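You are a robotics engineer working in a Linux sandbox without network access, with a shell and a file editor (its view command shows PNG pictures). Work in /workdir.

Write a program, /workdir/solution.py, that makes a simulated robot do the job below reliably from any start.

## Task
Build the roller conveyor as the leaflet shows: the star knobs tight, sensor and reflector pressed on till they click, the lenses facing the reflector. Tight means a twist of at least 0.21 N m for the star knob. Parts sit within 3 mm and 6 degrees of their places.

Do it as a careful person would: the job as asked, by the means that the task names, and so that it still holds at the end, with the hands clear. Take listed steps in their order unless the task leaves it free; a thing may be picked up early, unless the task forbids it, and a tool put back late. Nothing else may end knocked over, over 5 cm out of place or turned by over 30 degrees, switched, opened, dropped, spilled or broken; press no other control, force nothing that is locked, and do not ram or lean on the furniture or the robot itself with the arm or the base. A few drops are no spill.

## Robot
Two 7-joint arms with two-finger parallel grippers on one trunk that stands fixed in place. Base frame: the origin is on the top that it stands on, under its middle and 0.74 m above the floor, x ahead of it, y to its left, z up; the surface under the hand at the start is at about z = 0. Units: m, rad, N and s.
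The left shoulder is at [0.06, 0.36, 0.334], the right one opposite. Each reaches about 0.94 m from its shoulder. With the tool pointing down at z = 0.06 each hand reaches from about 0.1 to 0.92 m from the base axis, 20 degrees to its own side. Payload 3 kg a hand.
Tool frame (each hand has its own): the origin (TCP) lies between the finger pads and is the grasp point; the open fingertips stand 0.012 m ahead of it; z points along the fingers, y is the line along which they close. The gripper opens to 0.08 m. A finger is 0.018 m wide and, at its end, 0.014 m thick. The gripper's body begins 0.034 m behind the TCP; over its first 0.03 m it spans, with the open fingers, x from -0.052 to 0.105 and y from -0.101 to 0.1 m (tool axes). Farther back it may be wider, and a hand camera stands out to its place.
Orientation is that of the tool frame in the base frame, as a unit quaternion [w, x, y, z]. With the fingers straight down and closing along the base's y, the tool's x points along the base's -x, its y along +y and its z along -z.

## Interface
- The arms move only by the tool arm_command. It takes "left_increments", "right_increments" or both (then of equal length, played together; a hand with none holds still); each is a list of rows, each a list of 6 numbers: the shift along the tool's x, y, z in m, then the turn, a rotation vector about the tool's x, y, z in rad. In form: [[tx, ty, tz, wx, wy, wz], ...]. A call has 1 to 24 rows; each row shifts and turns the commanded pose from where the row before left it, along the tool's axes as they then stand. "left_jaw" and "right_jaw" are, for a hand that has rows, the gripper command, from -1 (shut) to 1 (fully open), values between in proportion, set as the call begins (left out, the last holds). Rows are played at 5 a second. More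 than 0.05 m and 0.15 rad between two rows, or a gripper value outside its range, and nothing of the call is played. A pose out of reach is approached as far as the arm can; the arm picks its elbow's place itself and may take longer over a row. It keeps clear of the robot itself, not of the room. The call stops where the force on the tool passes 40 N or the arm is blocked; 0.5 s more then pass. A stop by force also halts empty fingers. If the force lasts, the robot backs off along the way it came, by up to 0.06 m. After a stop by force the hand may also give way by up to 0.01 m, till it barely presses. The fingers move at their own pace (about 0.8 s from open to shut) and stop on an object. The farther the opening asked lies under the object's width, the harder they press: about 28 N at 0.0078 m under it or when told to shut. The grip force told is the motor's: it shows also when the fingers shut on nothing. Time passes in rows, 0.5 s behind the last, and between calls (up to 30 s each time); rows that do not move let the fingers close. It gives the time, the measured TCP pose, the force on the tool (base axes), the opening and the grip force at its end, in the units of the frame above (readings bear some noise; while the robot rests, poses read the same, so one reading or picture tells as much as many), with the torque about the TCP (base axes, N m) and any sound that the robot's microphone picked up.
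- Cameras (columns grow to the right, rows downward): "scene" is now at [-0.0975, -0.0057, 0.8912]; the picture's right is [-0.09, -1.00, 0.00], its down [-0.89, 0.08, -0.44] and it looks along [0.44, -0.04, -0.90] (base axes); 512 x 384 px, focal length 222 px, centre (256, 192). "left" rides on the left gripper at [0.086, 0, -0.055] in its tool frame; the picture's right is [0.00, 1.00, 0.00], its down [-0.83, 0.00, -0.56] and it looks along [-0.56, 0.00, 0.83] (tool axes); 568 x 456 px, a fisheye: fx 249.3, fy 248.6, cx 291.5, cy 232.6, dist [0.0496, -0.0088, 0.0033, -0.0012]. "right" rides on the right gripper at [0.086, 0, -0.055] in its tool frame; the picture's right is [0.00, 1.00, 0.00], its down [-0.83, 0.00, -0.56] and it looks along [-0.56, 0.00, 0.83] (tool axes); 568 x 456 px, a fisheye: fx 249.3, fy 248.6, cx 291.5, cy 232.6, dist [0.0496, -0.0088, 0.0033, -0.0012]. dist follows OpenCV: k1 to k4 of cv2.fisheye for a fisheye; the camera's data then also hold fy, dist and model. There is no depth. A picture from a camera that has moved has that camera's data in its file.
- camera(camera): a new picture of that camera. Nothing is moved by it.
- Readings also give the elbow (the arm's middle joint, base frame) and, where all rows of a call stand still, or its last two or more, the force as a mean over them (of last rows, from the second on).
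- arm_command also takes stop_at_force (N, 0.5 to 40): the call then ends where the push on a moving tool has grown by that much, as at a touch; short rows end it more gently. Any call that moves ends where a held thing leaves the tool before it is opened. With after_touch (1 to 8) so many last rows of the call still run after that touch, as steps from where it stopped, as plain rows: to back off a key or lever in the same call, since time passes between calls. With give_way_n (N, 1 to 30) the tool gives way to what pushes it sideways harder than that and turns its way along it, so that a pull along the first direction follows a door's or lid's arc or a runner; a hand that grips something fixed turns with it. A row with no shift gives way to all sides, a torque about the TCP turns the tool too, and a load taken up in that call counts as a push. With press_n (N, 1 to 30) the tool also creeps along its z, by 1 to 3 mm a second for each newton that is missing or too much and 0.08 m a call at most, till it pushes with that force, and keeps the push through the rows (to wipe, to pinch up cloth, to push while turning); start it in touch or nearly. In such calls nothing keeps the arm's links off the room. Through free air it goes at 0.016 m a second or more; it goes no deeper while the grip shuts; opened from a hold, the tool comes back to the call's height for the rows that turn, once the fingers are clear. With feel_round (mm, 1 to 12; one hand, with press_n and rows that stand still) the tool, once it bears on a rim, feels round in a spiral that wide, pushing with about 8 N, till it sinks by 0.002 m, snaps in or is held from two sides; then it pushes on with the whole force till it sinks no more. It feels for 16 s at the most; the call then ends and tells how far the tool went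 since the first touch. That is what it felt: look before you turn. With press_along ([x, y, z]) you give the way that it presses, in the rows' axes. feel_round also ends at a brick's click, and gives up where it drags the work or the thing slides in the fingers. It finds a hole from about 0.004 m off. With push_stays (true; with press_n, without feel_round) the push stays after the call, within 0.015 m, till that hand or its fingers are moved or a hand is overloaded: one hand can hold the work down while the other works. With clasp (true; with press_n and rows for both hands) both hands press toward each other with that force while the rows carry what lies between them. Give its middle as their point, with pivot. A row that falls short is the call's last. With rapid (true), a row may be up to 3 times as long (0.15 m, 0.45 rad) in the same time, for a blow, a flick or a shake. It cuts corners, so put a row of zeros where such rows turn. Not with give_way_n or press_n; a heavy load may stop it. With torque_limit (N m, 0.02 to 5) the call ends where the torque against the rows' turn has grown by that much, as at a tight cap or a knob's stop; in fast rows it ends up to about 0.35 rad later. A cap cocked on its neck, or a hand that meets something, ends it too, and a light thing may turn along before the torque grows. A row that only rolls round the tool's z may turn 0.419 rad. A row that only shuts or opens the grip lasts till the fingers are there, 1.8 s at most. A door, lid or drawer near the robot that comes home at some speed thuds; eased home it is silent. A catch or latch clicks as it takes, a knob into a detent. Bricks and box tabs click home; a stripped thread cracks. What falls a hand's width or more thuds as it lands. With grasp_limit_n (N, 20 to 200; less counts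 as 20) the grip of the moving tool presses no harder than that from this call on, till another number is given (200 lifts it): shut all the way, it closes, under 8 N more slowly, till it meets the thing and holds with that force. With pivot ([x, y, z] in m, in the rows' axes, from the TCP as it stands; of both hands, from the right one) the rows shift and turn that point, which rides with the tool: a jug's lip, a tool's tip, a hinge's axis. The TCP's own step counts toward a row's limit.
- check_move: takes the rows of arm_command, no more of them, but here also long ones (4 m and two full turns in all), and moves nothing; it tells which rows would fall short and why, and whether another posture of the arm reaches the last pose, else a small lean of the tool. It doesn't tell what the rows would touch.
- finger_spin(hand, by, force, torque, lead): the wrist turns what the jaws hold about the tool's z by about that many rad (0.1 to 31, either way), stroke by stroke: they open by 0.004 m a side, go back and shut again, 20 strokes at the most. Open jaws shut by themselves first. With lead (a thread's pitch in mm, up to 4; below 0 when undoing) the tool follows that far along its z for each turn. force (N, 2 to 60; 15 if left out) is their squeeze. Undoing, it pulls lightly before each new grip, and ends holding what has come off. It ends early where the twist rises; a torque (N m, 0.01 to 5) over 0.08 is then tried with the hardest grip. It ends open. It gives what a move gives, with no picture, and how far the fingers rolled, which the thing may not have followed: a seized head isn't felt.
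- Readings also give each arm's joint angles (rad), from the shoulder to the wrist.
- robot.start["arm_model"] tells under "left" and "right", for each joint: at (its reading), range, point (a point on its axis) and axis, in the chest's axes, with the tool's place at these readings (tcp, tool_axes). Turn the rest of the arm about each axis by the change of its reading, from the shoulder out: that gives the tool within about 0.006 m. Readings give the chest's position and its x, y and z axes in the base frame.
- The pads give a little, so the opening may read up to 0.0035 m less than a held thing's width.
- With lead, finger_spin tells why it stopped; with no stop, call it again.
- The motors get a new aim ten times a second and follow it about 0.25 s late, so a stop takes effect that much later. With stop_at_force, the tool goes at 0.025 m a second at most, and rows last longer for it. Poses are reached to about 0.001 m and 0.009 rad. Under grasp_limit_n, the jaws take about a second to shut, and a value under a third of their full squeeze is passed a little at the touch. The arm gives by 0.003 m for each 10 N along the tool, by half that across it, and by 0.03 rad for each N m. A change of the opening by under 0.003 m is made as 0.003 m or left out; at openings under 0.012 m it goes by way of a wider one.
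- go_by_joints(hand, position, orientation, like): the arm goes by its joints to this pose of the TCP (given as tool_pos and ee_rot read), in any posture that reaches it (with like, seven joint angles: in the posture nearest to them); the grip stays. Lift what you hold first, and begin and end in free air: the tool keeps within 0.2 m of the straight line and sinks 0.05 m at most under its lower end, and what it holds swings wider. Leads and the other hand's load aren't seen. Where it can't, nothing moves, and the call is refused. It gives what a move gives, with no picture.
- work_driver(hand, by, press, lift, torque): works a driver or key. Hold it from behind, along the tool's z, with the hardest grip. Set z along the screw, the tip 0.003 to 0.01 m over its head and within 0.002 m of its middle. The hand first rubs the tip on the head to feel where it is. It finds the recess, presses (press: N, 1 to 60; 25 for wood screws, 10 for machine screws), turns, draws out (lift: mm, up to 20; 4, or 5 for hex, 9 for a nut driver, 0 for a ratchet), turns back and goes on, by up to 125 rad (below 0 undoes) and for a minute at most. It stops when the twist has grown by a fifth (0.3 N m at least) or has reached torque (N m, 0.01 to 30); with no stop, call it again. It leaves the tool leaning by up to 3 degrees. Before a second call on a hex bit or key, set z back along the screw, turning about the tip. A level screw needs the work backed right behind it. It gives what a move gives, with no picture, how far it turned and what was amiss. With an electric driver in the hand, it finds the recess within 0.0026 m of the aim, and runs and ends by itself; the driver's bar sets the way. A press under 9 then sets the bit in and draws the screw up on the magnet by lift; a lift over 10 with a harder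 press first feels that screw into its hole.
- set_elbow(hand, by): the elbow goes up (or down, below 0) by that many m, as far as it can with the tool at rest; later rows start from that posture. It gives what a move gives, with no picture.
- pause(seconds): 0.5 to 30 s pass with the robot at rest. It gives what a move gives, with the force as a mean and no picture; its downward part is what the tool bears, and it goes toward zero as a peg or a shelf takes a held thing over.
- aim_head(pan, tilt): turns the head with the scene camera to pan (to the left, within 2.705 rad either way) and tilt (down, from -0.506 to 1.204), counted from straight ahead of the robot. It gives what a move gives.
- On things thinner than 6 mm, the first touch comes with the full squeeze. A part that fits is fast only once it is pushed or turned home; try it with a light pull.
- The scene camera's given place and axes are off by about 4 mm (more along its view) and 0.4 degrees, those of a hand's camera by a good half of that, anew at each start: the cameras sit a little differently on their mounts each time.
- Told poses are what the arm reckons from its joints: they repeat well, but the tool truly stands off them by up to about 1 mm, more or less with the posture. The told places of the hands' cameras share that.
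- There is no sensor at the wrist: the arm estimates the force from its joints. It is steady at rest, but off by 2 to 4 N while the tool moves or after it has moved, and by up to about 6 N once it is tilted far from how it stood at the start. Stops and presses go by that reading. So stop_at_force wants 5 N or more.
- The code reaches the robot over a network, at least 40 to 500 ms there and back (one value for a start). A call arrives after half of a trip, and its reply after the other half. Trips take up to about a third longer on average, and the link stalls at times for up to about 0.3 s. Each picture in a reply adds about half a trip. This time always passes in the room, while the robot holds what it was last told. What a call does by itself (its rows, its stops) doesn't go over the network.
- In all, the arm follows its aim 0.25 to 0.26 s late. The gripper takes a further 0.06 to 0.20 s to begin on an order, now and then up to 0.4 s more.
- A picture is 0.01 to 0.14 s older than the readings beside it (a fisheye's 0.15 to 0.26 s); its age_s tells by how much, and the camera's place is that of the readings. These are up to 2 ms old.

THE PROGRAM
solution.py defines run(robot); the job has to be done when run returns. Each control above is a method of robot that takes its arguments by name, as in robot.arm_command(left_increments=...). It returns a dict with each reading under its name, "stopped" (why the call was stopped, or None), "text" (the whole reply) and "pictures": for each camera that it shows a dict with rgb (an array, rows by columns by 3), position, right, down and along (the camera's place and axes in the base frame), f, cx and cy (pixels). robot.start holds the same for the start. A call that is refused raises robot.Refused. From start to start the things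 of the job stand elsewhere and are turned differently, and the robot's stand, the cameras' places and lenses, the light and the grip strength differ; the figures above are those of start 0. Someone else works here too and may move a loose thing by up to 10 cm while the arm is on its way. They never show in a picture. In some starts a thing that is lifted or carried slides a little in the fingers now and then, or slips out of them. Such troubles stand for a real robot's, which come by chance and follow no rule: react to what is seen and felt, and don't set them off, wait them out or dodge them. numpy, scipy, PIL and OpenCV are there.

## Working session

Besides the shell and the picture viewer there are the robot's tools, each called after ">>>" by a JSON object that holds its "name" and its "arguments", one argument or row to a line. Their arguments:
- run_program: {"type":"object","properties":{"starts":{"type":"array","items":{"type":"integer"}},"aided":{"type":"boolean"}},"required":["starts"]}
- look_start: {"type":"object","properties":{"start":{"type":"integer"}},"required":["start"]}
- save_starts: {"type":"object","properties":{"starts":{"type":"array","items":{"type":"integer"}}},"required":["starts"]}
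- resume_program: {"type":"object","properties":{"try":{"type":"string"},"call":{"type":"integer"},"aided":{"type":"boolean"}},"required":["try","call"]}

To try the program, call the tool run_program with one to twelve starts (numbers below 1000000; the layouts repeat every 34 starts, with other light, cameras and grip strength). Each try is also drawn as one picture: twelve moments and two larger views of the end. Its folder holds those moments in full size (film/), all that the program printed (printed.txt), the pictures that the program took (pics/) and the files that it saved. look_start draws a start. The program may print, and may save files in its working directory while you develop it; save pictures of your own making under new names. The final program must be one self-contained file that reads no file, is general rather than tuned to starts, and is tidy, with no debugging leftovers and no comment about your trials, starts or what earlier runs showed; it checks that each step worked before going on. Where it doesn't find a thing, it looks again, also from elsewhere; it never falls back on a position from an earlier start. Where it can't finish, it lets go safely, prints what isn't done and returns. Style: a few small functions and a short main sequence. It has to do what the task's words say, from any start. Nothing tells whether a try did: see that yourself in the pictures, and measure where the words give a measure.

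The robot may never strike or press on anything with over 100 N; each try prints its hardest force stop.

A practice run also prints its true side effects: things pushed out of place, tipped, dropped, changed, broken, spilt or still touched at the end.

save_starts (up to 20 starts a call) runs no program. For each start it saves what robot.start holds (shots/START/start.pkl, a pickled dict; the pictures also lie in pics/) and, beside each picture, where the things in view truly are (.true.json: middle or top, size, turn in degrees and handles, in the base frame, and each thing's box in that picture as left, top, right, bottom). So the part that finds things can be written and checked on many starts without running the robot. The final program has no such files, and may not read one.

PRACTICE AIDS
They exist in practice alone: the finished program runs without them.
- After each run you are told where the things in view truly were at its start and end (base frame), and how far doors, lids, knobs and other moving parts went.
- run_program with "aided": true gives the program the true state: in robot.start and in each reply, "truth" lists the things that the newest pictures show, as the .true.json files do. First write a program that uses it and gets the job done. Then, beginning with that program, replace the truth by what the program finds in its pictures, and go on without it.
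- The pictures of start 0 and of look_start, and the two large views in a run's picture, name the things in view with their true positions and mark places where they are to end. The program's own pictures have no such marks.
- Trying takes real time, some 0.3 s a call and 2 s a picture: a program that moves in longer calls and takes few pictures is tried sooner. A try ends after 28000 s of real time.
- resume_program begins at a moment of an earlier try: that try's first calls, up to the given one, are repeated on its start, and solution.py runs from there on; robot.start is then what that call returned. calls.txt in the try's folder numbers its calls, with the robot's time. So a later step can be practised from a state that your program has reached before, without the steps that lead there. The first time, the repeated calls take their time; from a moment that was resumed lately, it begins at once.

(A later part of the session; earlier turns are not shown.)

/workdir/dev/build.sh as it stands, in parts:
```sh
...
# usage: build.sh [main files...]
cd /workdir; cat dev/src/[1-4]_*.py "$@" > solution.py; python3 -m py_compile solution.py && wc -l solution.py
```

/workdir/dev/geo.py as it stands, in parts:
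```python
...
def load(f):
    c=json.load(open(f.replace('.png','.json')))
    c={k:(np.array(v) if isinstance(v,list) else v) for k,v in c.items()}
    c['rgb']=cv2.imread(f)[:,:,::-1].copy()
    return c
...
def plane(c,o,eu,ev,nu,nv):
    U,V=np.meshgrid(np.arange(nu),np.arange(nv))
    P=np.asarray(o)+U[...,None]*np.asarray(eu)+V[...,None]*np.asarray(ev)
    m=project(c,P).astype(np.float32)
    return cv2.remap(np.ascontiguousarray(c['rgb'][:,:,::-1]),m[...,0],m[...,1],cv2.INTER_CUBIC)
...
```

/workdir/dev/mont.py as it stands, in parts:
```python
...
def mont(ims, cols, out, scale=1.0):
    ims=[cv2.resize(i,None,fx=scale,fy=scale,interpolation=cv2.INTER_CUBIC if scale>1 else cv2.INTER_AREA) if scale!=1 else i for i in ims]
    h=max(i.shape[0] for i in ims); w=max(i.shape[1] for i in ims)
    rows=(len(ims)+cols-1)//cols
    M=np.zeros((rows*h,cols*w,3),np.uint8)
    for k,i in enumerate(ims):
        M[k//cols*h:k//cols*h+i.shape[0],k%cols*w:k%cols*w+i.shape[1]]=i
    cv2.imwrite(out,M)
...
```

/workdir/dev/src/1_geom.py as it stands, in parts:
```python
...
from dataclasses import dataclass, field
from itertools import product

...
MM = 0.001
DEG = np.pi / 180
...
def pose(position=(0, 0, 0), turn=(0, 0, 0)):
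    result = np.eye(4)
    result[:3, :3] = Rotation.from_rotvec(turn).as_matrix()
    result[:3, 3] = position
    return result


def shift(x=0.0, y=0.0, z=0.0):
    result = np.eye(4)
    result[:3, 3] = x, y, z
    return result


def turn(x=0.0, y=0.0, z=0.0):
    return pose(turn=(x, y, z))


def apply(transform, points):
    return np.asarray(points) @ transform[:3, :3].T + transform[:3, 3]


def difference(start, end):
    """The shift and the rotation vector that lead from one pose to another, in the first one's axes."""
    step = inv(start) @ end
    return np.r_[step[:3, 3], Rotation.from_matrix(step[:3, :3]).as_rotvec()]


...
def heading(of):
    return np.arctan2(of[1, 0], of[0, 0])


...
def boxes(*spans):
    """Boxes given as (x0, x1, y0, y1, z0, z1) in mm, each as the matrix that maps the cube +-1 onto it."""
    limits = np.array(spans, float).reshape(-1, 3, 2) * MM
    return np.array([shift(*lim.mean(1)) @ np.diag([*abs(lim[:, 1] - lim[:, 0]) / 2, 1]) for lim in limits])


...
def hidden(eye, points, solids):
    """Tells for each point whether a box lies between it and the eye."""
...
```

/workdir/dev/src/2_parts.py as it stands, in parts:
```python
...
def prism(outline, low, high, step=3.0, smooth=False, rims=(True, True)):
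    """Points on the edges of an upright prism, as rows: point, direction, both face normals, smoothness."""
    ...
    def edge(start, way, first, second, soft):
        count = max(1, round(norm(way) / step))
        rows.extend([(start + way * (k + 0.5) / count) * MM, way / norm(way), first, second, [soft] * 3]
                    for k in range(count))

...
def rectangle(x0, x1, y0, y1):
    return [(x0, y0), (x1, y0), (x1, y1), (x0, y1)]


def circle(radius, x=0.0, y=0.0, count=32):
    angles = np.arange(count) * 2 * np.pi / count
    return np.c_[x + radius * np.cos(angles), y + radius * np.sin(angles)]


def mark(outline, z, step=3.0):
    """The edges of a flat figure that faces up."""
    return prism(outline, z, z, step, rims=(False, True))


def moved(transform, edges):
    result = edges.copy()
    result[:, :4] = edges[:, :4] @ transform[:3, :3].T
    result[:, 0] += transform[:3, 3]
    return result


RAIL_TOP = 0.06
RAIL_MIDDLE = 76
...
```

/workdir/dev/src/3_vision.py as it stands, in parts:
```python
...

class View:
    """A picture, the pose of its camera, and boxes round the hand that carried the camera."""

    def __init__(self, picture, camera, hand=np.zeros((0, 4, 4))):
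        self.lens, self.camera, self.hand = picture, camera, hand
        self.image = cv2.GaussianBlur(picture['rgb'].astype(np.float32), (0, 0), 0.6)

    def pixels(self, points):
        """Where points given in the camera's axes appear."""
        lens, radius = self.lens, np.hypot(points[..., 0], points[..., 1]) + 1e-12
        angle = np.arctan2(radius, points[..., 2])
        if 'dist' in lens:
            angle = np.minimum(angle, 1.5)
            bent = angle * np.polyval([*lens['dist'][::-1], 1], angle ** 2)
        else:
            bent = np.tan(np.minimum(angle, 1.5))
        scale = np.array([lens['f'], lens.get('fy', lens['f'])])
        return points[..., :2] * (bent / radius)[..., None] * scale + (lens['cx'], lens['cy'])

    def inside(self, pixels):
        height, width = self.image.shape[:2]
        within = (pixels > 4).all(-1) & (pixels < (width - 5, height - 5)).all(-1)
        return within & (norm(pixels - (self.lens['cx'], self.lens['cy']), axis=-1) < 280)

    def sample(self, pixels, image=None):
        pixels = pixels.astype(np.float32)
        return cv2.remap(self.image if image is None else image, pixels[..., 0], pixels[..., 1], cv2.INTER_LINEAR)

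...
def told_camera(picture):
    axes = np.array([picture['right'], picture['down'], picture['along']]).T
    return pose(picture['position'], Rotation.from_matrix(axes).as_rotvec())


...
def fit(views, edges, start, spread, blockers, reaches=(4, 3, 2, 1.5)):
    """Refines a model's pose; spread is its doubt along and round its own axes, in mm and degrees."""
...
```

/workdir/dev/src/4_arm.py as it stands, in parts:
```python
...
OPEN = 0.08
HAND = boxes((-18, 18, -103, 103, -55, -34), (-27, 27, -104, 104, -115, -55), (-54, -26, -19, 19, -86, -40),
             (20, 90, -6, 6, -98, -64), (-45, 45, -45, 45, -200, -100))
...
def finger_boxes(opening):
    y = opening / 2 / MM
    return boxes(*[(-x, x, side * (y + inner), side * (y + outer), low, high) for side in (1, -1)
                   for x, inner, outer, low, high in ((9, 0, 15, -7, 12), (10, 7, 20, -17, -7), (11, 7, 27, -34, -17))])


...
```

View /workdir/v/a.png

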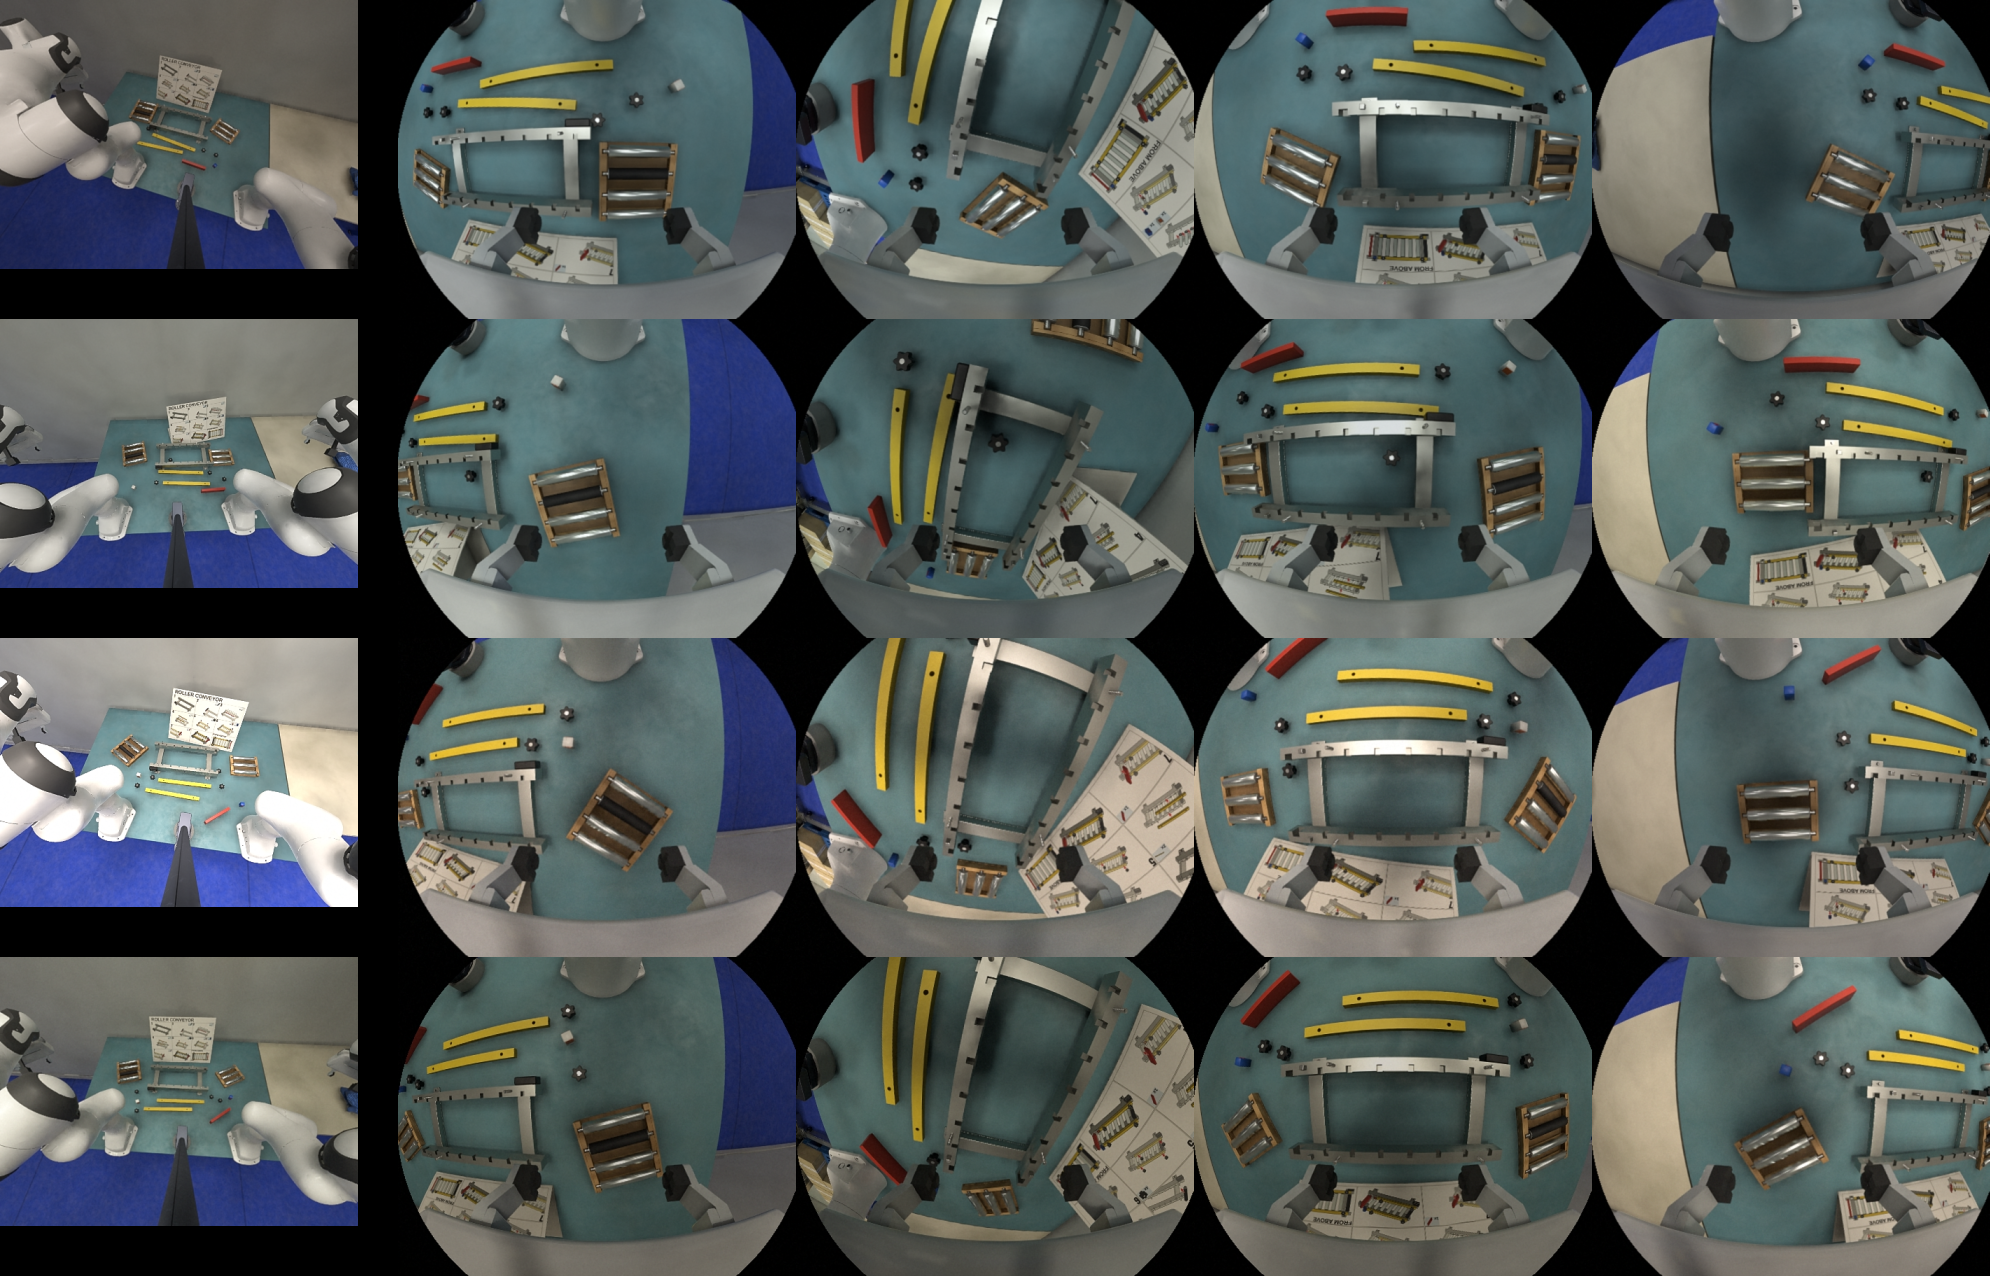

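```bash
cd /workdir && cat > /tmp/a.py <<'E'
import sys; sys.path.insert(0,'dev')
from geo import *; from mont import mont
S=pickle.load(open('runs/004_start0/shots.pkl','rb'))
for i,s in enumerate(S):
    p=s[2]['pictures'][s[1]] if 'pictures' in s[2] else s[2]
    print(i,s[0],s[1],np.round(p['position'],3), np.round(p['along'],2))
ims=[]
for i in (8,9,10,12,13,14):
    s=S[i]; p=s[2]['pictures'][s[1]]
    ims.append(p['rgb'][:,:,::-1].copy())
mont(ims,3,'v/a.png')
E
python3 /tmp/a.py
```

```text
0 leaf left [0.368 0.05  0.207] [ 0.89  0.   -0.45]
1 leaf left [ 0.368 -0.049  0.206] [ 0.89  0.   -0.46]
2 leaf left [ 0.368 -0.149  0.207] [ 0.89 -0.01 -0.46]
3 leaf left [ 0.435 -0.149  0.195] [ 0.56 -0.01 -0.83]
4 leaf left [ 0.433 -0.05   0.195] [ 0.57  0.   -0.82]
5 leaf left [0.435 0.05  0.194] [ 0.56  0.   -0.83]
6 guide left [0.197 0.081 0.232] [ 0.38 -0.   -0.92]
7 guide left [ 0.197 -0.101  0.231] [ 0.38 -0.   -0.92]
8 knob left [0.315 0.336 0.156] [-0.   -0.56 -0.83]
9 knob left [0.314 0.379 0.077] [ 0.   -0.78 -0.62]
10 rack left [0.412 0.359 0.175] [ 0.27 -0.5  -0.83]
11 rack left [0.411 0.36  0.115] [ 0.27 -0.5  -0.82]
12 sensor right [ 0.251 -0.322  0.221] [ 0.52 -0.21 -0.83]
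13 knob2 right [ 0.329 -0.375  0.184] [-0.    0.56 -0.83]
14 stop right [ 0.329 -0.375  0.184] [-0.    0.56 -0.83]
15 hand right [ 0.359 -0.316  0.318] [-0.    1.   -0.08]
16 hand right [ 0.359 -0.315  0.318] [-0.    1.   -0.08]
17 hand right [ 0.359 -0.316  0.318] [-0.    1.   -0.08]
```

View /workdir/v/a.png

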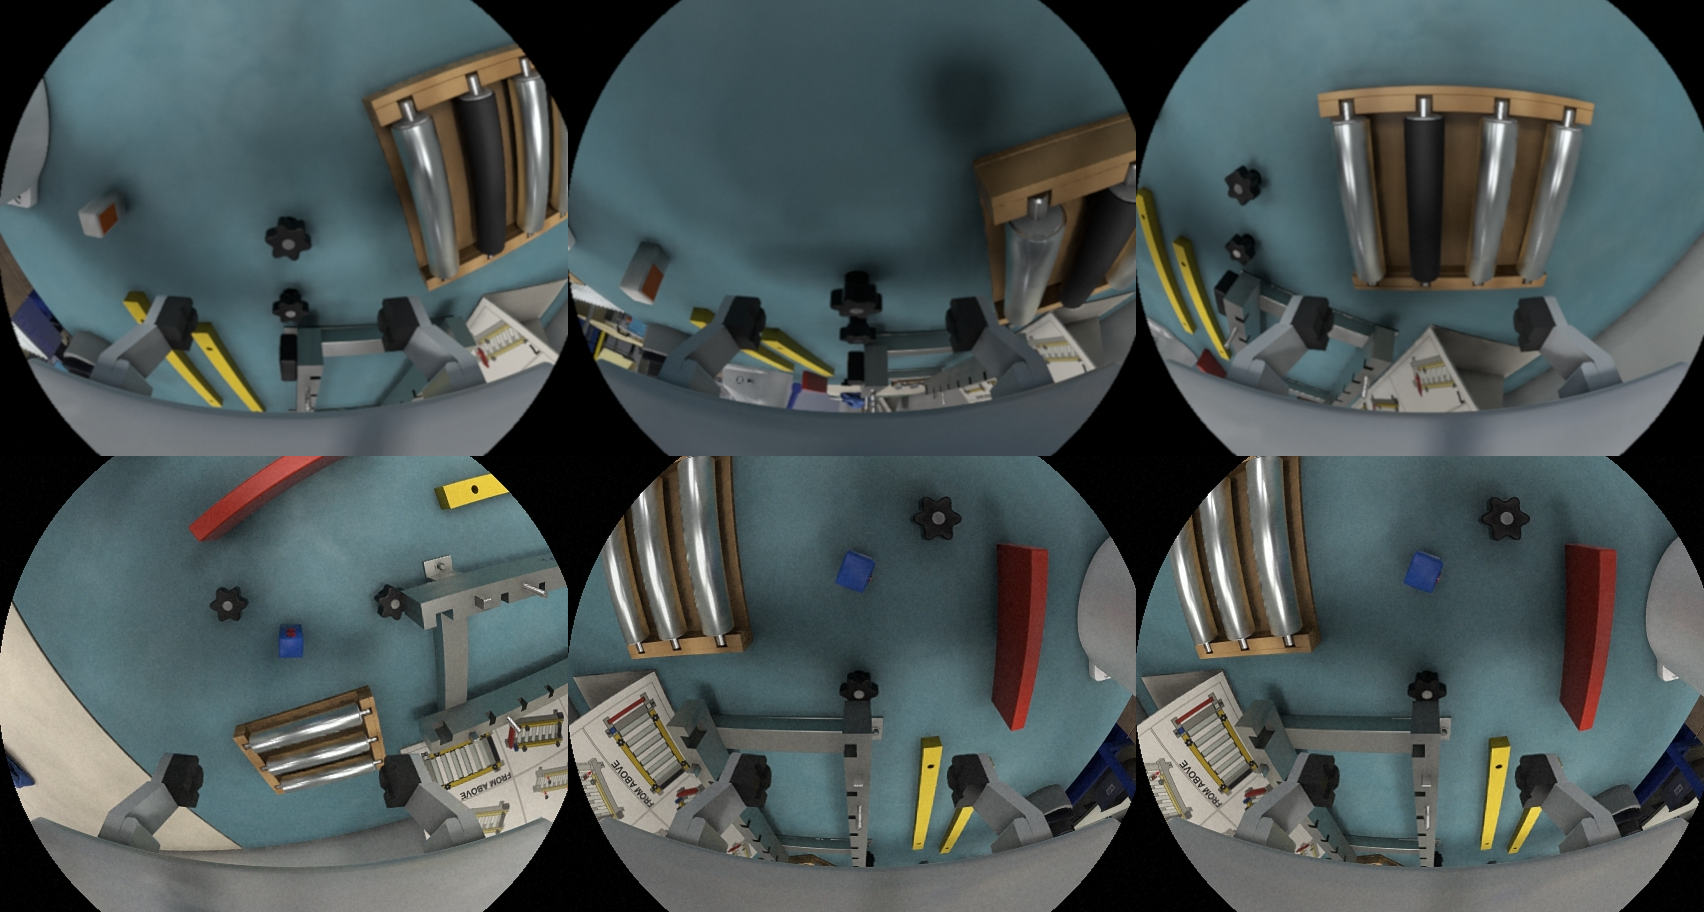

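```bash
cd /workdir && cat > /tmp/a.py <<'E'
import sys; sys.path.insert(0,'dev')
from geo import *; from mont import mont
S=pickle.load(open('runs/004_start0/shots.pkl','rb'))
P=lambda i:S[i][2]['pictures'][S[i][1]]
def gam(im,g=0.5): return (255*(im/255.)**g).astype(np.uint8)
def grid(im,s):
    im=im.copy()
    for k in range(0,im.shape[0],int(s*5)):
        im[k,:8]=255; im[:8,k]=255
    return im
s=8; n=60
def top(i,c,z):
    c=np.array([c[0],c[1],z]); eu=np.array([0,-1e-3,0])/s; ev=np.array([-1e-3,0,0])/s
    return grid(gam(plane(P(i),c-eu*s*n/2-ev*s*n/2,eu,ev,s*n,s*n)),s)
def vert(i,c,d):
    d=np.array([d[0],d[1],0.]); eu=d*1e-3/s; ev=np.array([0,0,-1e-3])/s; c=np.array(c)
    return grid(gam(plane(P(i),c-eu*s*n/2-ev*s*n/2,eu,ev,s*n,s*n)),s)
a=np.radians(-112); b=np.radians(-100)
ims=[top(13,(.282,-.39),.023),top(8,(.314,.236),.023),vert(9,(.314,.236,.015),(1,0)),
 vert(12,np.array([.332,-.354,.018])+0.009*np.array([np.sin(a),-np.cos(a),0]),(np.cos(a),np.sin(a))), top(13,(.332,-.354),.036),
 vert(8,np.array([.176,.26,.018])-0.009*np.array([np.sin(b),-np.cos(b),0]),(np.cos(b),np.sin(b))), top(6,(.165+0.12*np.cos(np.radians(94)),.005+.12*np.sin(np.radians(94))),.016), top(11,(.452-0.065*np.cos(np.radians(-62)),.284-.065*np.sin(np.radians(-62))),.02)]
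mont(ims,4,'v/a.png')
E
python3 /tmp/a.py
```

```text
(no output)
```

View /workdir/v/a.png

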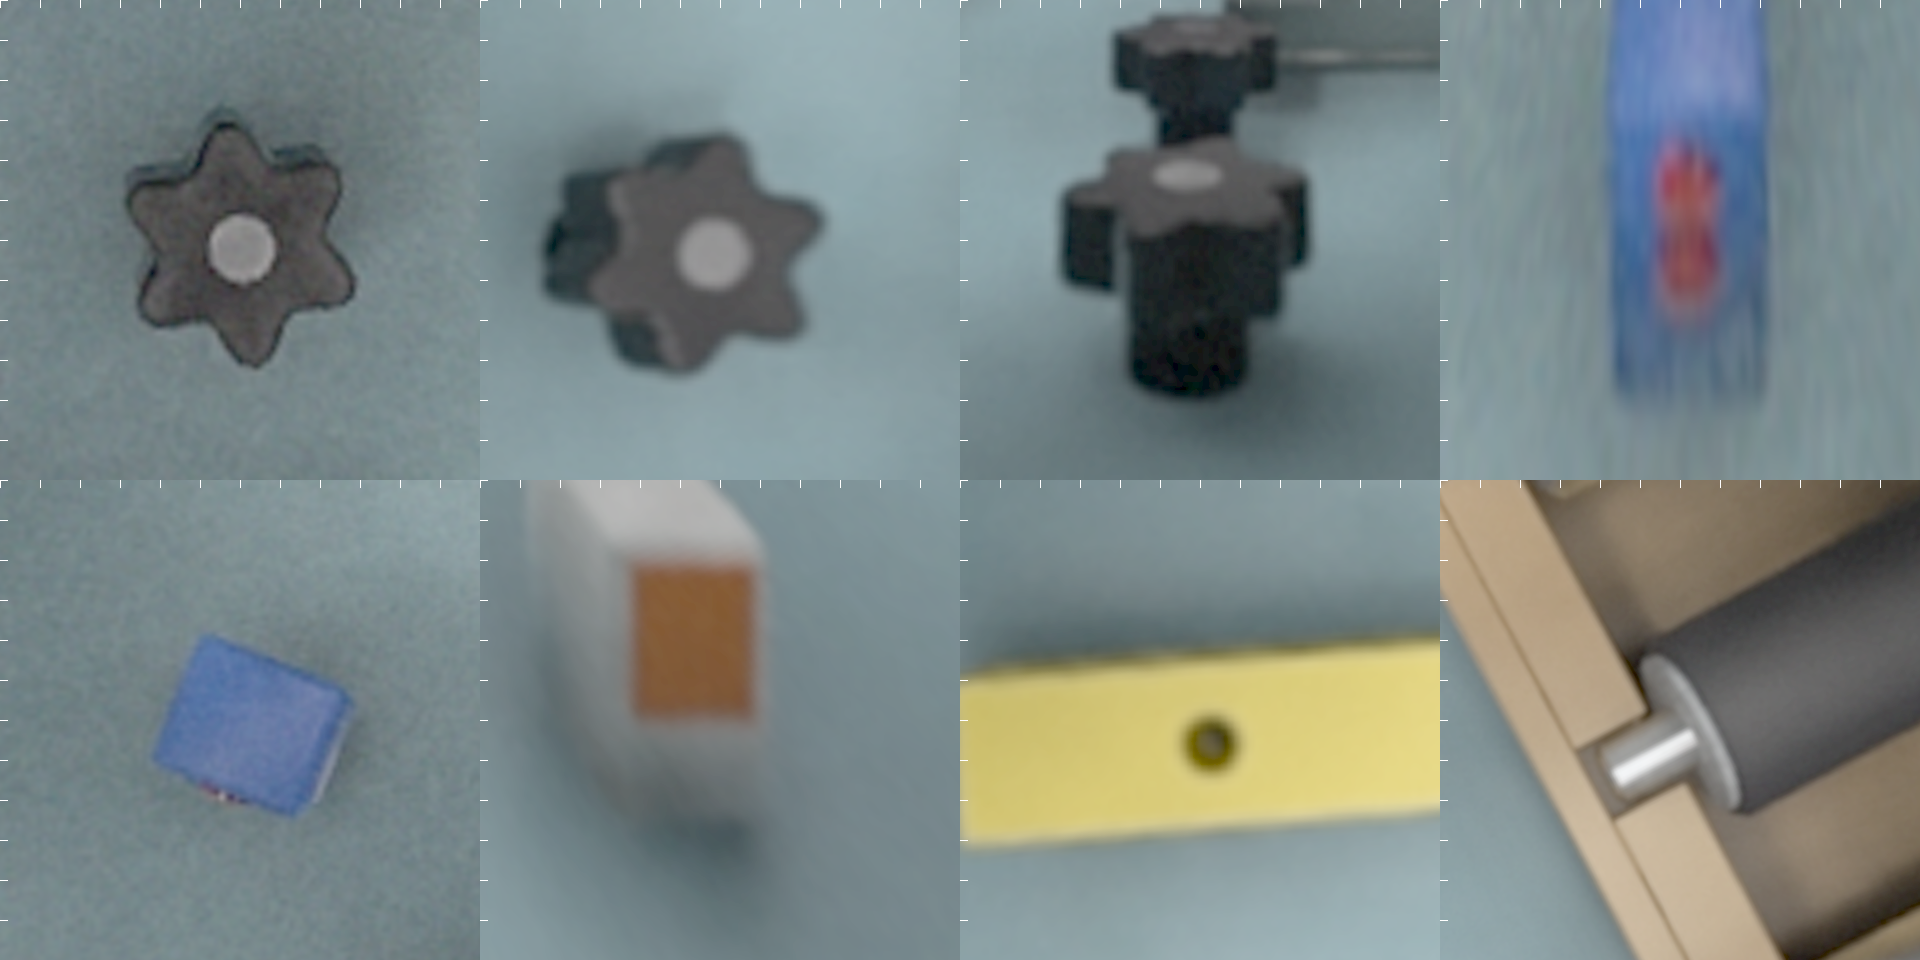

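```bash
cd /workdir
cat > dev/data.py <<'E'
import pickle, glob, json, numpy as np
def survey(s):
    return pickle.load(open(glob.glob(f'/workdir/runs/00[67]_start{s}/log.pkl')[0],'rb'))
def truth(s):
    T=[]
    for f in sorted(glob.glob(f'/workdir/shots/{s%34}/pics/*.true.json')):
        for t in json.load(open(f))['things']:
            if not any(u['name']==t['name'] and np.allclose(u['centre'],t['centre'],atol=2e-3) for u in T): T.append(t)
    return T
STARTS=[0,3,6,7,9,21,25,27]
E
cat > /tmp/a.py <<'E'
import sys; sys.path.insert(0,'dev')
exec(''.join(open(f).read() for f in sorted(__import__('glob').glob('dev/src/[1-4]_*.py'))))
from data import *
np.set_printoptions(precision=2,suppress=True,linewidth=200)
print(set(t['name'] for s in range(34) for t in truth(s)))
for s in STARTS:
    L=survey(s); T=truth(s)
    for e in (L[1],L[6]):
        v=View(e['pic'],told_camera(e['pic']))
        lg=np.log(cv2.GaussianBlur(v.image,(0,0),1)+8); sh=np.dstack([lg[...,0]-lg[...,1],lg[...,2]-lg[...,1],lg[...,1]])
        g=np.stack(np.meshgrid(np.arange(.15,.6,.01),np.arange(-.5,.5,.01),[0]),-1).reshape(-1,3)
        px=v.pixels(apply(inv(v.camera),g)); px=px[v.inside(px)]; px=px[px[:,1]<290]
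        med=np.median(v.sample(px[None],sh)[0],0)
        R=[t for t in T if 'roller' in t['name'] and (t['centre'][1]>0.05)==(e['name']=='left')]
        out={}
        for t in R:
            P=pose(t['centre'],(0,0,t['yaw']*DEG))
            for nm,pts in (('wall',[(sx*.078,y,.002) for sx in(-1,1) for y in (-.012,0,.012)]),('floor',[(x,y,-.012) for x in(-.04,0,.04) for y in (-.023,.023)]),(t['name'],[(x,y,.011) for x in(-.04,0,.04) for y in (-.006,0,.006)])):
                out.setdefault(nm,[]).extend(v.sample(v.pixels(apply(inv(v.camera)@P,np.array(pts)))[None],sh)[0]-med)
        print(s,e['name'],med,{k:(np.median(x,0),np.std(x,0)) for k,x in out.items()}.__repr__().replace('array',''))
E
python3 /tmp/a.py
```

```text
{'roller holder', 'end stop', 'star knob', 'leaflet', 'steel roller', 'light sensor', 'reflector', 'drive roller', 'side guide'}
0 left [-0.25  0.05  4.78] {'wall': (([ 0.44, -0.35, -0.14], dtype=float32), ([0.02, 0.04, 0.12], dtype=float32)), 'floor': (([ 0.44, -0.32, -0.33], dtype=float32), ([0.17, 0.13, 0.11], dtype=float32)), 'drive roller': (([ 0.26, -0.05, -0.96], dtype=float32), ([0.04, 0.06, 0.07], dtype=float32)), 'steel roller': (([ 0.22, -0.06,  0.06], dtype=float32), ([0.05, 0.04, 0.25], dtype=float32))}
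0 right [-0.22  0.03  4.79] {'wall': (([ 0.41, -0.31, -0.12], dtype=float32), ([0.07, 0.11, 0.33], dtype=float32)), 'floor': (([ 0.44, -0.33, -0.53], dtype=float32), ([0.19, 0.15, 0.21], dtype=float32)), 'steel roller': (([ 0.21, -0.05,  0.02], dtype=float32), ([0.07, 0.07, 0.29], dtype=float32))}
3 left [-0.16 -0.03  4.66] {'wall': (([ 0.41, -0.31, -0.05], dtype=float32), ([0.03, 0.04, 0.09], dtype=float32)), 'floor': (([ 0.41, -0.3 , -0.47], dtype=float32), ([0.15, 0.13, 0.19], dtype=float32)), 'drive roller': (([ 0.25, -0.05, -0.97], dtype=float32), ([0.06, 0.07, 0.07], dtype=float32)), 'steel roller': (([ 0.19, -0.04, -0.04], dtype=float32), ([0.06, 0.05, 0.33], dtype=float32))}
3 right [-0.18 -0.02  4.48] {'wall': (([ 0.39, -0.29, -0.31], dtype=float32), ([0.04, 0.05, 0.28], dtype=float32)), 'floor': (([ 0.38, -0.22, -0.29], dtype=float32), ([0.17, 0.13, 0.32], dtype=float32)), 'steel roller': (([ 0.2 , -0.05,  0.07], dtype=float32), ([0.03, 0.04, 0.33], dtype=float32))}
6 left [-0.26  0.03  4.72] {'wall': (([ 0.36, -0.26, -0.18], dtype=float32), ([0.07, 0.08, 0.29], dtype=float32)), 'floor': (([ 0.43, -0.33, -0.65], dtype=float32), ([0.18, 0.14, 0.19], dtype=float32)), 'drive roller': (([ 0.25, -0.04, -1.14], dtype=float32), ([0.06, 0.09, 0.09], dtype=float32)), 'steel roller': (([ 0.2 , -0.05, -0.08], dtype=float32), ([0.08, 0.05, 0.34], dtype=float32))}
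6 right [-0.25  0.03  4.53] {'wall': (([ 0.43, -0.32,  0.04], dtype=float32), ([0.07, 0.09, 0.33], dtype=float32)), 'floor': (([ 0.43, -0.28, -0.08], dtype=float32), ([0.19, 0.14, 0.09], dtype=float32)), 'steel roller': (([ 0.22, -0.06,  0.03], dtype=float32), ([0.02, 0.03, 0.31], dtype=float32))}
7 left [-0.19 -0.    4.81] {'wall': (([ 0.4 , -0.3 ,  0.03], dtype=float32), ([0.03, 0.05, 0.09], dtype=float32)), 'floor': (([ 0.44, -0.33, -0.4 ], dtype=float32), ([0.19, 0.14, 0.14], dtype=float32)), 'drive roller': (([ 0.25, -0.04, -1.06], dtype=float32), ([0.03, 0.03, 0.16], dtype=float32)), 'steel roller': (([ 0.2 , -0.04,  0.08], dtype=float32), ([0.04, 0.04, 0.27], dtype=float32))}
7 right [-0.18 -0.    4.63] {'wall': (([ 0.37, -0.28, -0.15], dtype=float32), ([0.08, 0.08, 0.17], dtype=float32)), 'floor': (([ 0.41, -0.28, -0.29], dtype=float32), ([0.16, 0.12, 0.19], dtype=float32)), 'steel roller': (([ 0.21, -0.07,  0.06], dtype=float32), ([0.11, 0.09, 0.28], dtype=float32))}
9 left [-0.26  0.01  4.73] {'wall': (([ 0.39, -0.29, -0.02], dtype=float32), ([0.02, 0.02, 0.14], dtype=float32)), 'floor': (([ 0.42, -0.29, -0.31], dtype=float32), ([0.18, 0.13, 0.15], dtype=float32)), 'drive roller': (([ 0.25, -0.05, -0.94], dtype=float32), ([0.04, 0.06, 0.09], dtype=float32)), 'steel roller': (([ 0.21, -0.05,  0.05], dtype=float32), ([0.07, 0.05, 0.31], dtype=float32))}
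9 right [-0.21 -0.03  4.71] {'wall': (([ 0.32, -0.2 , -0.29], dtype=float32), ([0.08, 0.1 , 0.35], dtype=float32)), 'floor': (([ 0.42, -0.31, -0.78], dtype=float32), ([0.21, 0.18, 0.32], dtype=float32)), 'steel roller': (([ 0.2 , -0.07,  0.15], dtype=float32), ([0.02, 0.02, 0.14], dtype=float32))}
21 left [-0.17 -0.02  4.78] {'wall': (([ 0.33, -0.21, -0.26], dtype=float32), ([0.09, 0.09, 0.12], dtype=float32)), 'floor': (([ 0.42, -0.32, -0.73], dtype=float32), ([0.19, 0.15, 0.25], dtype=float32)), 'drive roller': (([ 0.25, -0.04, -1.28], dtype=float32), ([0.02, 0.02, 0.12], dtype=float32)), 'steel roller': (([ 0.19, -0.04, -0.05], dtype=float32), ([0.03, 0.01, 0.26], dtype=float32))}
21 right [-0.19 -0.01  4.67] {'wall': (([ 0.27, -0.14, -0.27], dtype=float32), ([0.11, 0.11, 0.14], dtype=float32)), 'floor': (([ 0.41, -0.29, -1.  ], dtype=float32), ([0.19, 0.16, 0.3 ], dtype=float32)), 'steel roller': (([ 0.2 , -0.05,  0.1 ], dtype=float32), ([0.04, 0.03, 0.27], dtype=float32))}
25 left [-0.2  -0.06  4.51] {'wall': (([ 0.37, -0.28, -0.1 ], dtype=float32), ([0.05, 0.05, 0.14], dtype=float32)), 'floor': (([ 0.46, -0.37, -0.61], dtype=float32), ([0.17, 0.14, 0.16], dtype=float32)), 'drive roller': (([ 0.26, -0.07, -0.97], dtype=float32), ([0.07, 0.11, 0.22], dtype=float32)), 'steel roller': (([ 0.21, -0.05, -0.13], dtype=float32), ([0.12, 0.11, 0.33], dtype=float32))}
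25 right [-0.19 -0.03  4.72] {'wall': (([ 0.41, -0.32, -0.23], dtype=float32), ([0.02, 0.03, 0.15], dtype=float32)), 'floor': (([ 0.45, -0.35, -0.68], dtype=float32), ([0.21, 0.18, 0.28], dtype=float32)), 'steel roller': (([ 0.2 , -0.05,  0.09], dtype=float32), ([0.03, 0.03, 0.23], dtype=float32))}
27 left [-0.25  0.01  4.88] {'wall': (([ 0.26, -0.15, -0.26], dtype=float32), ([0.11, 0.11, 0.24], dtype=float32)), 'floor': (([ 0.36, -0.21, -0.35], dtype=float32), ([0.12, 0.11, 0.16], dtype=float32)), 'drive roller': (([ 0.27, -0.05, -0.88], dtype=float32), ([0.05, 0.06, 0.04], dtype=float32)), 'steel roller': (([ 0.22, -0.05,  0.01], dtype=float32), ([0.06, 0.05, 0.31], dtype=float32))}
27 right [-0.25  0.02  4.74] {'wall': (([ 0.37, -0.27, -0.42], dtype=float32), ([0.07, 0.12, 0.34], dtype=float32)), 'floor': (([ 0.44, -0.34, -0.54], dtype=float32), ([0.16, 0.15, 0.25], dtype=float32)), 'steel roller': (([ 0.22, -0.05, -0.06], dtype=float32), ([0.06, 0.06, 0.4 ], dtype=float32))}
```

```bash
cd /workdir && cat > /tmp/a.py <<'E'
import sys; sys.path.insert(0,'dev')
from data import *
for s in (0,3,9,13):
    for t in truth(s):
        if t['name'] in('leaflet','roller holder'): print(s,{k:v for k,v in t.items() if k!='box'})
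import collections
print(collections.Counter((t['name'],tuple(t['size'])) for s in range(34) for t in truth(s)))
E
python3 /tmp/a.py
```

```text
Counter({('steel roller', (0.148, 0.025, 0.025)): 204, ('star knob', (0.032, 0.028, 0.023)): 135, ('side guide', (0.304, 0.02, 0.016)): 68, ('drive roller', (0.148, 0.025, 0.025)): 34, ('end stop', (0.014, 0.148, 0.046)): 34, ('reflector', (0.02, 0.018, 0.036)): 34, ('light sensor', (0.02, 0.018, 0.036)): 33, ('roller holder', (0.162, 0.174, 0.022)): 1, ('leaflet', (0.42, 0.193, 0.265)): 1})
```

```bash
cd /workdir && python3 - <<'E'
s=open('dev/src/2_parts.py').read()
head=s[:s.index("RAIL_TOP = 0.06")]
head=head.replace('''def mark(outline, z, step=3.0):''','''def star(grown=0.0):
    angles = np.arange(48) * np.pi / 24
    radius = grown + np.tile([15.6, 14.9, 13.0, 11.1, 10.3, 11.1, 13.0, 14.9], 6)
    return np.c_[radius * np.cos(angles), radius * np.sin(angles)]


def mark(outline, z, step=3.0):''')
body='''def patch(colour, z, *outlines, weight=1.0, step=2.0):
    """A level area that shows a colour, or with a weight below 0 does not; an outline within another is a hole."""
    corners = np.concatenate(outlines)
    grid = np.mgrid[corners[:, 0].min() + 1:corners[:, 0].max():step,
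                    corners[:, 1].min() + 1:corners[:, 1].max():step].reshape(2, -1).T
    within = [sum(cv2.pointPolygonTest(np.float32(outline), tuple(point), False) > 0 for outline in outlines) % 2 == 1
              for point in grid]
    return colour, weight, np.c_[grid[within], np.full(sum(within), z)] * MM


def oblong(colour, z, x, y, step=2.0):
    """The looks of a rectangle of one colour with the half sides x and y."""
    return [patch(colour, z, rectangle(1 - x, x - 1, 1 - y, y - 1), step=step),
            patch(colour, z, rectangle(-x - 9, x + 9, -y - 9, y + 9), rectangle(-x - 3, x + 3, -y - 3, y + 3),
                  weight=-0.7, step=step)]


@dataclass(eq=False)
class Kind:
    """What is known about a sort of thing. Its origin is its middle; fingers close on it along its y."""
    name: str
    edges: np.ndarray
    solids: np.ndarray
    looks: list
    height: float  # of its origin over the table, where it is first looked for
    symmetry: int = 2  # how many times its outline repeats in a turn round z


RAIL_TOP = 0.06
RAIL_MIDDLE = 76
NOTCHES = [170 - 48 * k for k in range(7)]
STUDS = (146, -94)
PEG, SLOT = -146, -178
ALONG_X = turn(y=np.pi / 2)


def frame_kind():
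    """The frame, with its origin at the height of the rails' tops; y runs along them toward the drive."""
    cuts = [(y, 4.15) for y in NOTCHES] + [(SLOT, 7.35)]
    outline = [(64.8, -196.3), (86.3, -196.3), (86.3, 196.3), (64.8, 196.3)]
    outline += [p for y, w in cuts for p in ((64.8, y + w), (74.8, y + w), (74.8, y - w), (64.8, y - w))]
    rail = np.concatenate([
        mark(outline, 0, 5), prism(rectangle(64.8, 86.3, -196.3, 196.3), -38, 0, 12, rims=(True, False)),
        prism(rectangle(72, 80, PEG - 4, PEG + 4), 0, 11.2, 3, rims=(False, True)),
        *[prism(circle(3, RAIL_MIDDLE, y, 16), 16, 28, 3, True, (False, True)) for y in STUDS]])
    solids = np.concatenate([
        boxes((-102, -87, 146, 196, -34, -4), (-87, 87, 131, 161, -60, -38), (-87, 87, -161, -131, -60, -38)),
        *[boxes((s * 65, s * 87, -196.5, 196.5, -38, 0), (s * 72, s * 80, PEG - 4, PEG + 4, 0, 11),
                *[(s * 73, s * 79, y - 3, y + 3, 0, 28) for y in STUDS],
                *[(s * 87, s * 112, y - 15, y + 15, -60, -56) for y in (-146, 146)],
                *[(s * 95, s * 105, y - 5, y + 5, -56, -51) for y in (-146, 146)]) for s in (-1, 1)]])
    looks = [patch('metal', 0, *[rectangle(s * 67, s * 85, -195, 195) for s in (-1, 1)], step=4),
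             patch('metal', -38, *[rectangle(-60, 60, y - 13, y + 13) for y in (-146, 146)], weight=0.5, step=4),
             patch('metal', 0, rectangle(-100, 100, -210, 210), rectangle(-90, 90, -200, 200), weight=-0.5, step=4),
             patch('metal', -38, rectangle(-40, 40, -125, 125), weight=-0.3, step=6)]
    return Kind('frame', np.concatenate([rail, moved(np.diag([-1.0, 1, 1, 1]), rail)]), solids, looks, RAIL_TOP)


def leaflet_kind():
    """The leaning board of the leaflet, with its origin in the middle of its lower front edge."""
    lean, slope = turn(y=-60 * DEG), np.tan(30 * DEG)
    looks = [patch('table', 0, rectangle(-14, -4, -210, 210), weight=0.5, step=6)]
    for z in (20, 60, 100):
        x = z * slope
        looks += [patch('paper', z, rectangle(x + 2, x + 8, -208, 208), weight=0.4, step=6),
                  patch('paper', z, *[rectangle(x, x + 8, s * 214, s * 234) for s in (-1, 1)], weight=-0.3, step=4)]
    return Kind('leaflet', moved(lean, mark(rectangle(0, 300, -210, 210), 0, 8)),
                lean @ boxes((0, 305, -212, 212, -25, 0)), looks, 0.0, 1)


def rack_kind(slots):
    y = 23 * slots - 5
    walls = [rectangle(66, 81, -y, y), rectangle(-81, -66, -y, y)]
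    edges = np.concatenate([prism(wall, -5, 11, 5) for wall in walls] + [prism(rectangle(-81, 81, -y, y), -11, -5, 5)])
    looks = [patch('wood', 11, *walls, step=3), oblong('wood', 11, 81, y, 3)[1],
             patch('table', 0, rectangle(-81, 81, -y, y), weight=-0.5, step=6)]
    solids = boxes((66, 81, -y, y, -11, 11), (-81, -66, -y, y, -11, 11), (-81, 81, -y, y, -11, -5))
    return Kind('rack', edges, solids, looks, 0.011)


def roller_kind(name, colour):
    edges = np.concatenate([prism(circle(12.4), -62, 62, 4, True),
                            *[prism(circle(3.5, count=16), *span, 2, True) for span in ((-74, -62), (62, 74))]])
    return Kind(name, moved(ALONG_X, edges), boxes((-62, 62, -12.5, 12.5, -12.5, 12.5), (-74, 74, -3.5, 3.5, -3.5, 3.5)),
                oblong(colour, 6, 62, 10), 0.02)


def block_kind(name, colour, x, y, z, *marks):
    edges = np.concatenate([prism(rectangle(-x, x, -y, y), -z, z, max(x / 30, 2)), *marks])
    return Kind(name, edges, boxes((-x, x, -y, y, -z, z)), oblong(colour, z, x, y), z * MM)


FRAME, LEAFLET, RACKS = frame_kind(), leaflet_kind(), [rack_kind(4), rack_kind(3)]
DRIVE_ROLLER, STEEL_ROLLER = roller_kind('drive roller', 'black'), roller_kind('steel roller', 'steel')
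GUIDE = block_kind('side guide', 'yellow', 152, 10, 8, *[mark(circle(3.4, x, 0, 16), 8) for x in (-120, 120)])
END_STOP = block_kind('end stop', 'red', 74, 7, 23)
SENSOR = block_kind('light sensor', 'blue', 9, 10, 18)
REFLECTOR = block_kind('reflector', 'white', 9, 10, 18)
KNOB = Kind('star knob',
            np.concatenate([prism(star(), 0, 11.5, 3, True), mark(circle(4.2, count=16), 11.5),
                            prism(circle(7.5, count=20), -11.5, 0, 3, True, (True, False))]),
            boxes((-15.6, 15.6, -4, 4, 0, 11.5), (-11, 11, -14, 14, 0, 11.5), (-7.5, 7.5, -7.5, 7.5, -11.5, 0)),
            [patch('black', 11.5, star(-1), circle(5), step=1.5), patch('black', 11.5, circle(3.5), weight=-0.3, step=1.5),
             patch('black', 11.5, circle(23), star(3), weight=-0.6, step=1.5)], 0.0115, 6)


'''
open('dev/src/2_parts.py','w').write(head+body)
s=open('dev/src/3_vision.py').read()
s=s.replace('''class View:
''','''# Shades as (log red/green, log blue/green, log green) less those of the table top, and the colours they count for.
SHADES = {'table': (0, 0, 0), 'grey': (0.22, -0.05, -0.05), 'black': (0.22, -0.05, -0.9), 'white': (0.25, -0.06, 0.55),
          'wood': (0.42, -0.31, -0.3), 'yellow': (0.36, -1.0, 0.4), 'red': (0.95, -0.15, -0.3),
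          'blue': (-0.05, 0.42, -0.2)}
BLENDS = {'metal': ('grey', 'white', 'black'), 'steel': ('grey', 'white'), 'paper': ('grey', 'white')}


class View:
''')
s=s.replace('''    def pixels(self, points):''','''    @cached_property
    def shares(self):
        """For each shade, how likely each pixel is to be of it."""
        logs = np.log(cv2.GaussianBlur(self.image, (0, 0), 0.7) + 8)
        shades = np.dstack([logs[..., 0] - logs[..., 1], logs[..., 2] - logs[..., 1], logs[..., 1]])
        plain = shades[(abs(shades[..., 1]) < 0.15) & (shades[..., 2] > 3.6)]
        shades -= np.median(plain[plain[:, 0] < np.percentile(plain[:, 0], 8) + 0.09], axis=0)
        odds = np.array([np.exp(-norm((shades - np.float32(shade)) * np.float32([1, 1, 0.22]), axis=2) / 0.03)
                         for shade in SHADES.values()]) + 1e-30
        return dict(zip(SHADES, odds / odds.sum(0)))

    def colour(self, name, points):
        """How far rows of points in the room show a colour."""
        image = sum(self.shares[shade] for shade in BLENDS.get(name, [name]))
        return self.sample(self.pixels(apply(inv(self.camera), points)), image)

    def sharpness(self, points, blockers):
        """How well the camera sees each point: 0 where it is hidden or out of the picture."""
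        eye = self.camera[:3, 3]
        seen = self.inside(self.pixels(apply(inv(self.camera), points)))
        seen[seen] = ~hidden(eye, points[seen], np.concatenate([blockers, self.hand]))
        return seen * abs(eye[2] - points[:, 2]) / norm(eye - points, axis=1) ** 3

    def pixels(self, points):''')
s+='''def sweep(views, kind, area, blockers, count, yaws=None):
    """The poses in an area (x0, x1, y0, y1) at which the pictures, laid onto the table, best match a kind's looks."""
    cell, margin = 2 * MM, max(norm(points[:, :2], axis=1).max() for *_, points in kind.looks)
    rim = int(margin / cell) + 2
    grid = np.mgrid[area[0] - rim * cell:area[1] + rim * cell:cell, area[2] - rim * cell:area[3] + rim * cell:cell]
    layers = {}
    for colour, z in {(colour, points[0, 2]) for colour, _, points in kind.looks}:
        plane = np.dstack([*grid, np.full(grid.shape[1:], kind.height + z)])
        rough = plane[::5, ::5]
        weights = [cv2.resize(view.sharpness(rough.reshape(-1, 3), blockers).reshape(rough.shape[:2]), None, fx=5, fy=5)
                   [:grid.shape[1], :grid.shape[2]] for view in views]
        layers[colour, z] = np.float32(sum(weight * view.colour(colour, plane) for view, weight in zip(views, weights))
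                                       / (sum(weights) + 0.01))
    if yaws is None:
        yaws = np.arange(0, 2 * np.pi / kind.symmetry, min(0.26, 7 * MM / margin))
    best, best_yaw = np.full(grid.shape[1:], -np.inf), np.zeros(grid.shape[1:])
    for yaw in yaws:
        score = 0
        for colour, weight, points in kind.looks:
            kernel = np.zeros((2 * rim + 1,) * 2, np.float32)
            np.add.at(kernel, tuple(np.round(apply(turn(z=yaw), points)[:, :2].T / cell).astype(int) + rim), 1)
            score = score + cv2.filter2D(layers[colour, points[0, 2]], -1, kernel * weight / len(points))
        best_yaw[score > best] = yaw
        best = np.maximum(best, score)
    peaks = best == cv2.dilate(best, np.ones((13, 13)))
    peaks[:rim] = peaks[-rim:] = peaks[:, :rim] = peaks[:, -rim:] = False
    found = sorted(zip(*np.nonzero(peaks)), key=lambda at: -best[at])[:count]
    return [(shift(*grid[:, i, j], kind.height) @ turn(z=best_yaw[i, j]), best[i, j]) for i, j in found]


'''
open('dev/src/3_vision.py','w').write(s)
s=open('dev/src/1_geom.py').read()
s=s.replace("from itertools import product","from functools import cached_property\nfrom itertools import product")
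open('dev/src/1_geom.py','w').write(s)
E
cat >> dev/data.py <<'E'
def code():
    return ''.join(open(f).read() for f in sorted(glob.glob('/workdir/dev/src/[1-9]_*.py')))
E
cat > /tmp/a.py <<'E'
import sys,time; sys.path.insert(0,'dev')
from data import *; exec(code())
np.set_printoptions(precision=3,suppress=True,linewidth=200)
NONE=np.zeros((0,4,4))
for s in STARTS:
    L=survey(s); T=truth(s)
    V=[View(e['pic'],told_camera(e['pic']),e['tool']@np.concatenate([finger_boxes(OPEN),HAND])) for e in L[1:]]
    W=[V[0],V[4],V[5],V[9]]
    t0=time.time()
    c=sweep(W,FRAME,(.3,.5,-.15,.25),NONE,2,np.arange(-8,9,2)*DEG)
    F,sh=fit(V,FRAME.edges,c[0][0],(4,4,1,.3,.3,1),lambda p:p@FRAME.solids)
    print(s,'frame',c[0][0][:2,3],round(c[0][1],2),F[:3,3],round(heading(F)/DEG,2),round(sh,2),round(time.time()-t0,1))
    B=F@FRAME.solids
    c=sweep(W,LEAFLET,(.45,.65,-.2,.3),B,2,np.arange(-20,21,2)*DEG)
    Lf,sh=fit(W,LEAFLET.edges,c[0][0],(8,8,1,.3,1,3),lambda p:B,(6,4,3,2))
    print('  leaflet',c[0][0][:2,3],round(heading(c[0][0])/DEG),round(c[0][1],2),Lf[:3,3],difference(np.eye(4),Lf)[3:]/DEG,round(sh,2))
    B=np.concatenate([B,Lf@LEAFLET.solids])
    for k,n in ((RACKS[0],2),(RACKS[1],2),(DRIVE_ROLLER,2),(STEEL_ROLLER,8),(GUIDE,3),(END_STOP,2),(SENSOR,2),(REFLECTOR,3),(KNOB,6)):
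        t0=time.time()
        c=sweep(W,k,(.08,.65,-.58,.62),B,n)
        o=[]
        for p,sc in c:
            d=min([norm(np.array(t['centre'][:2])-p[:2,3]) for t in T if t['name']==k.name] or [9])
            o.append(f'{sc:.2f}'+(f'/{d*1000:.0f}' if d<.02 else f'@{p[0,3]:.2f},{p[1,3]:.2f}'))
        print('  ',k.name,' '.join(o),f'({time.time()-t0:.1f}s)')
E
python3 /tmp/a.py 2>&1 | head -60
```

```text
Traceback (most recent call last):
  File "/tmp/a.py", line 2, in <module>
    from data import *; exec(code())
                        ~~~~^^^^^^^^
  File "<string>", line 267, in <module>
  File "<string>", line 226, in frame_kind
  File "<string>", line 180, in patch
  File "<string>", line 180, in <genexpr>
cv2.error: OpenCV(4.12.0) :-1: error: (-5:Bad argument) in function 'pointPolygonTest'
> Overload resolution failed:
>  - Can't parse 'pt'. Sequence item with index 0 has a wrong type
>  - Can't parse 'pt'. Sequence item with index 0 has a wrong type
```

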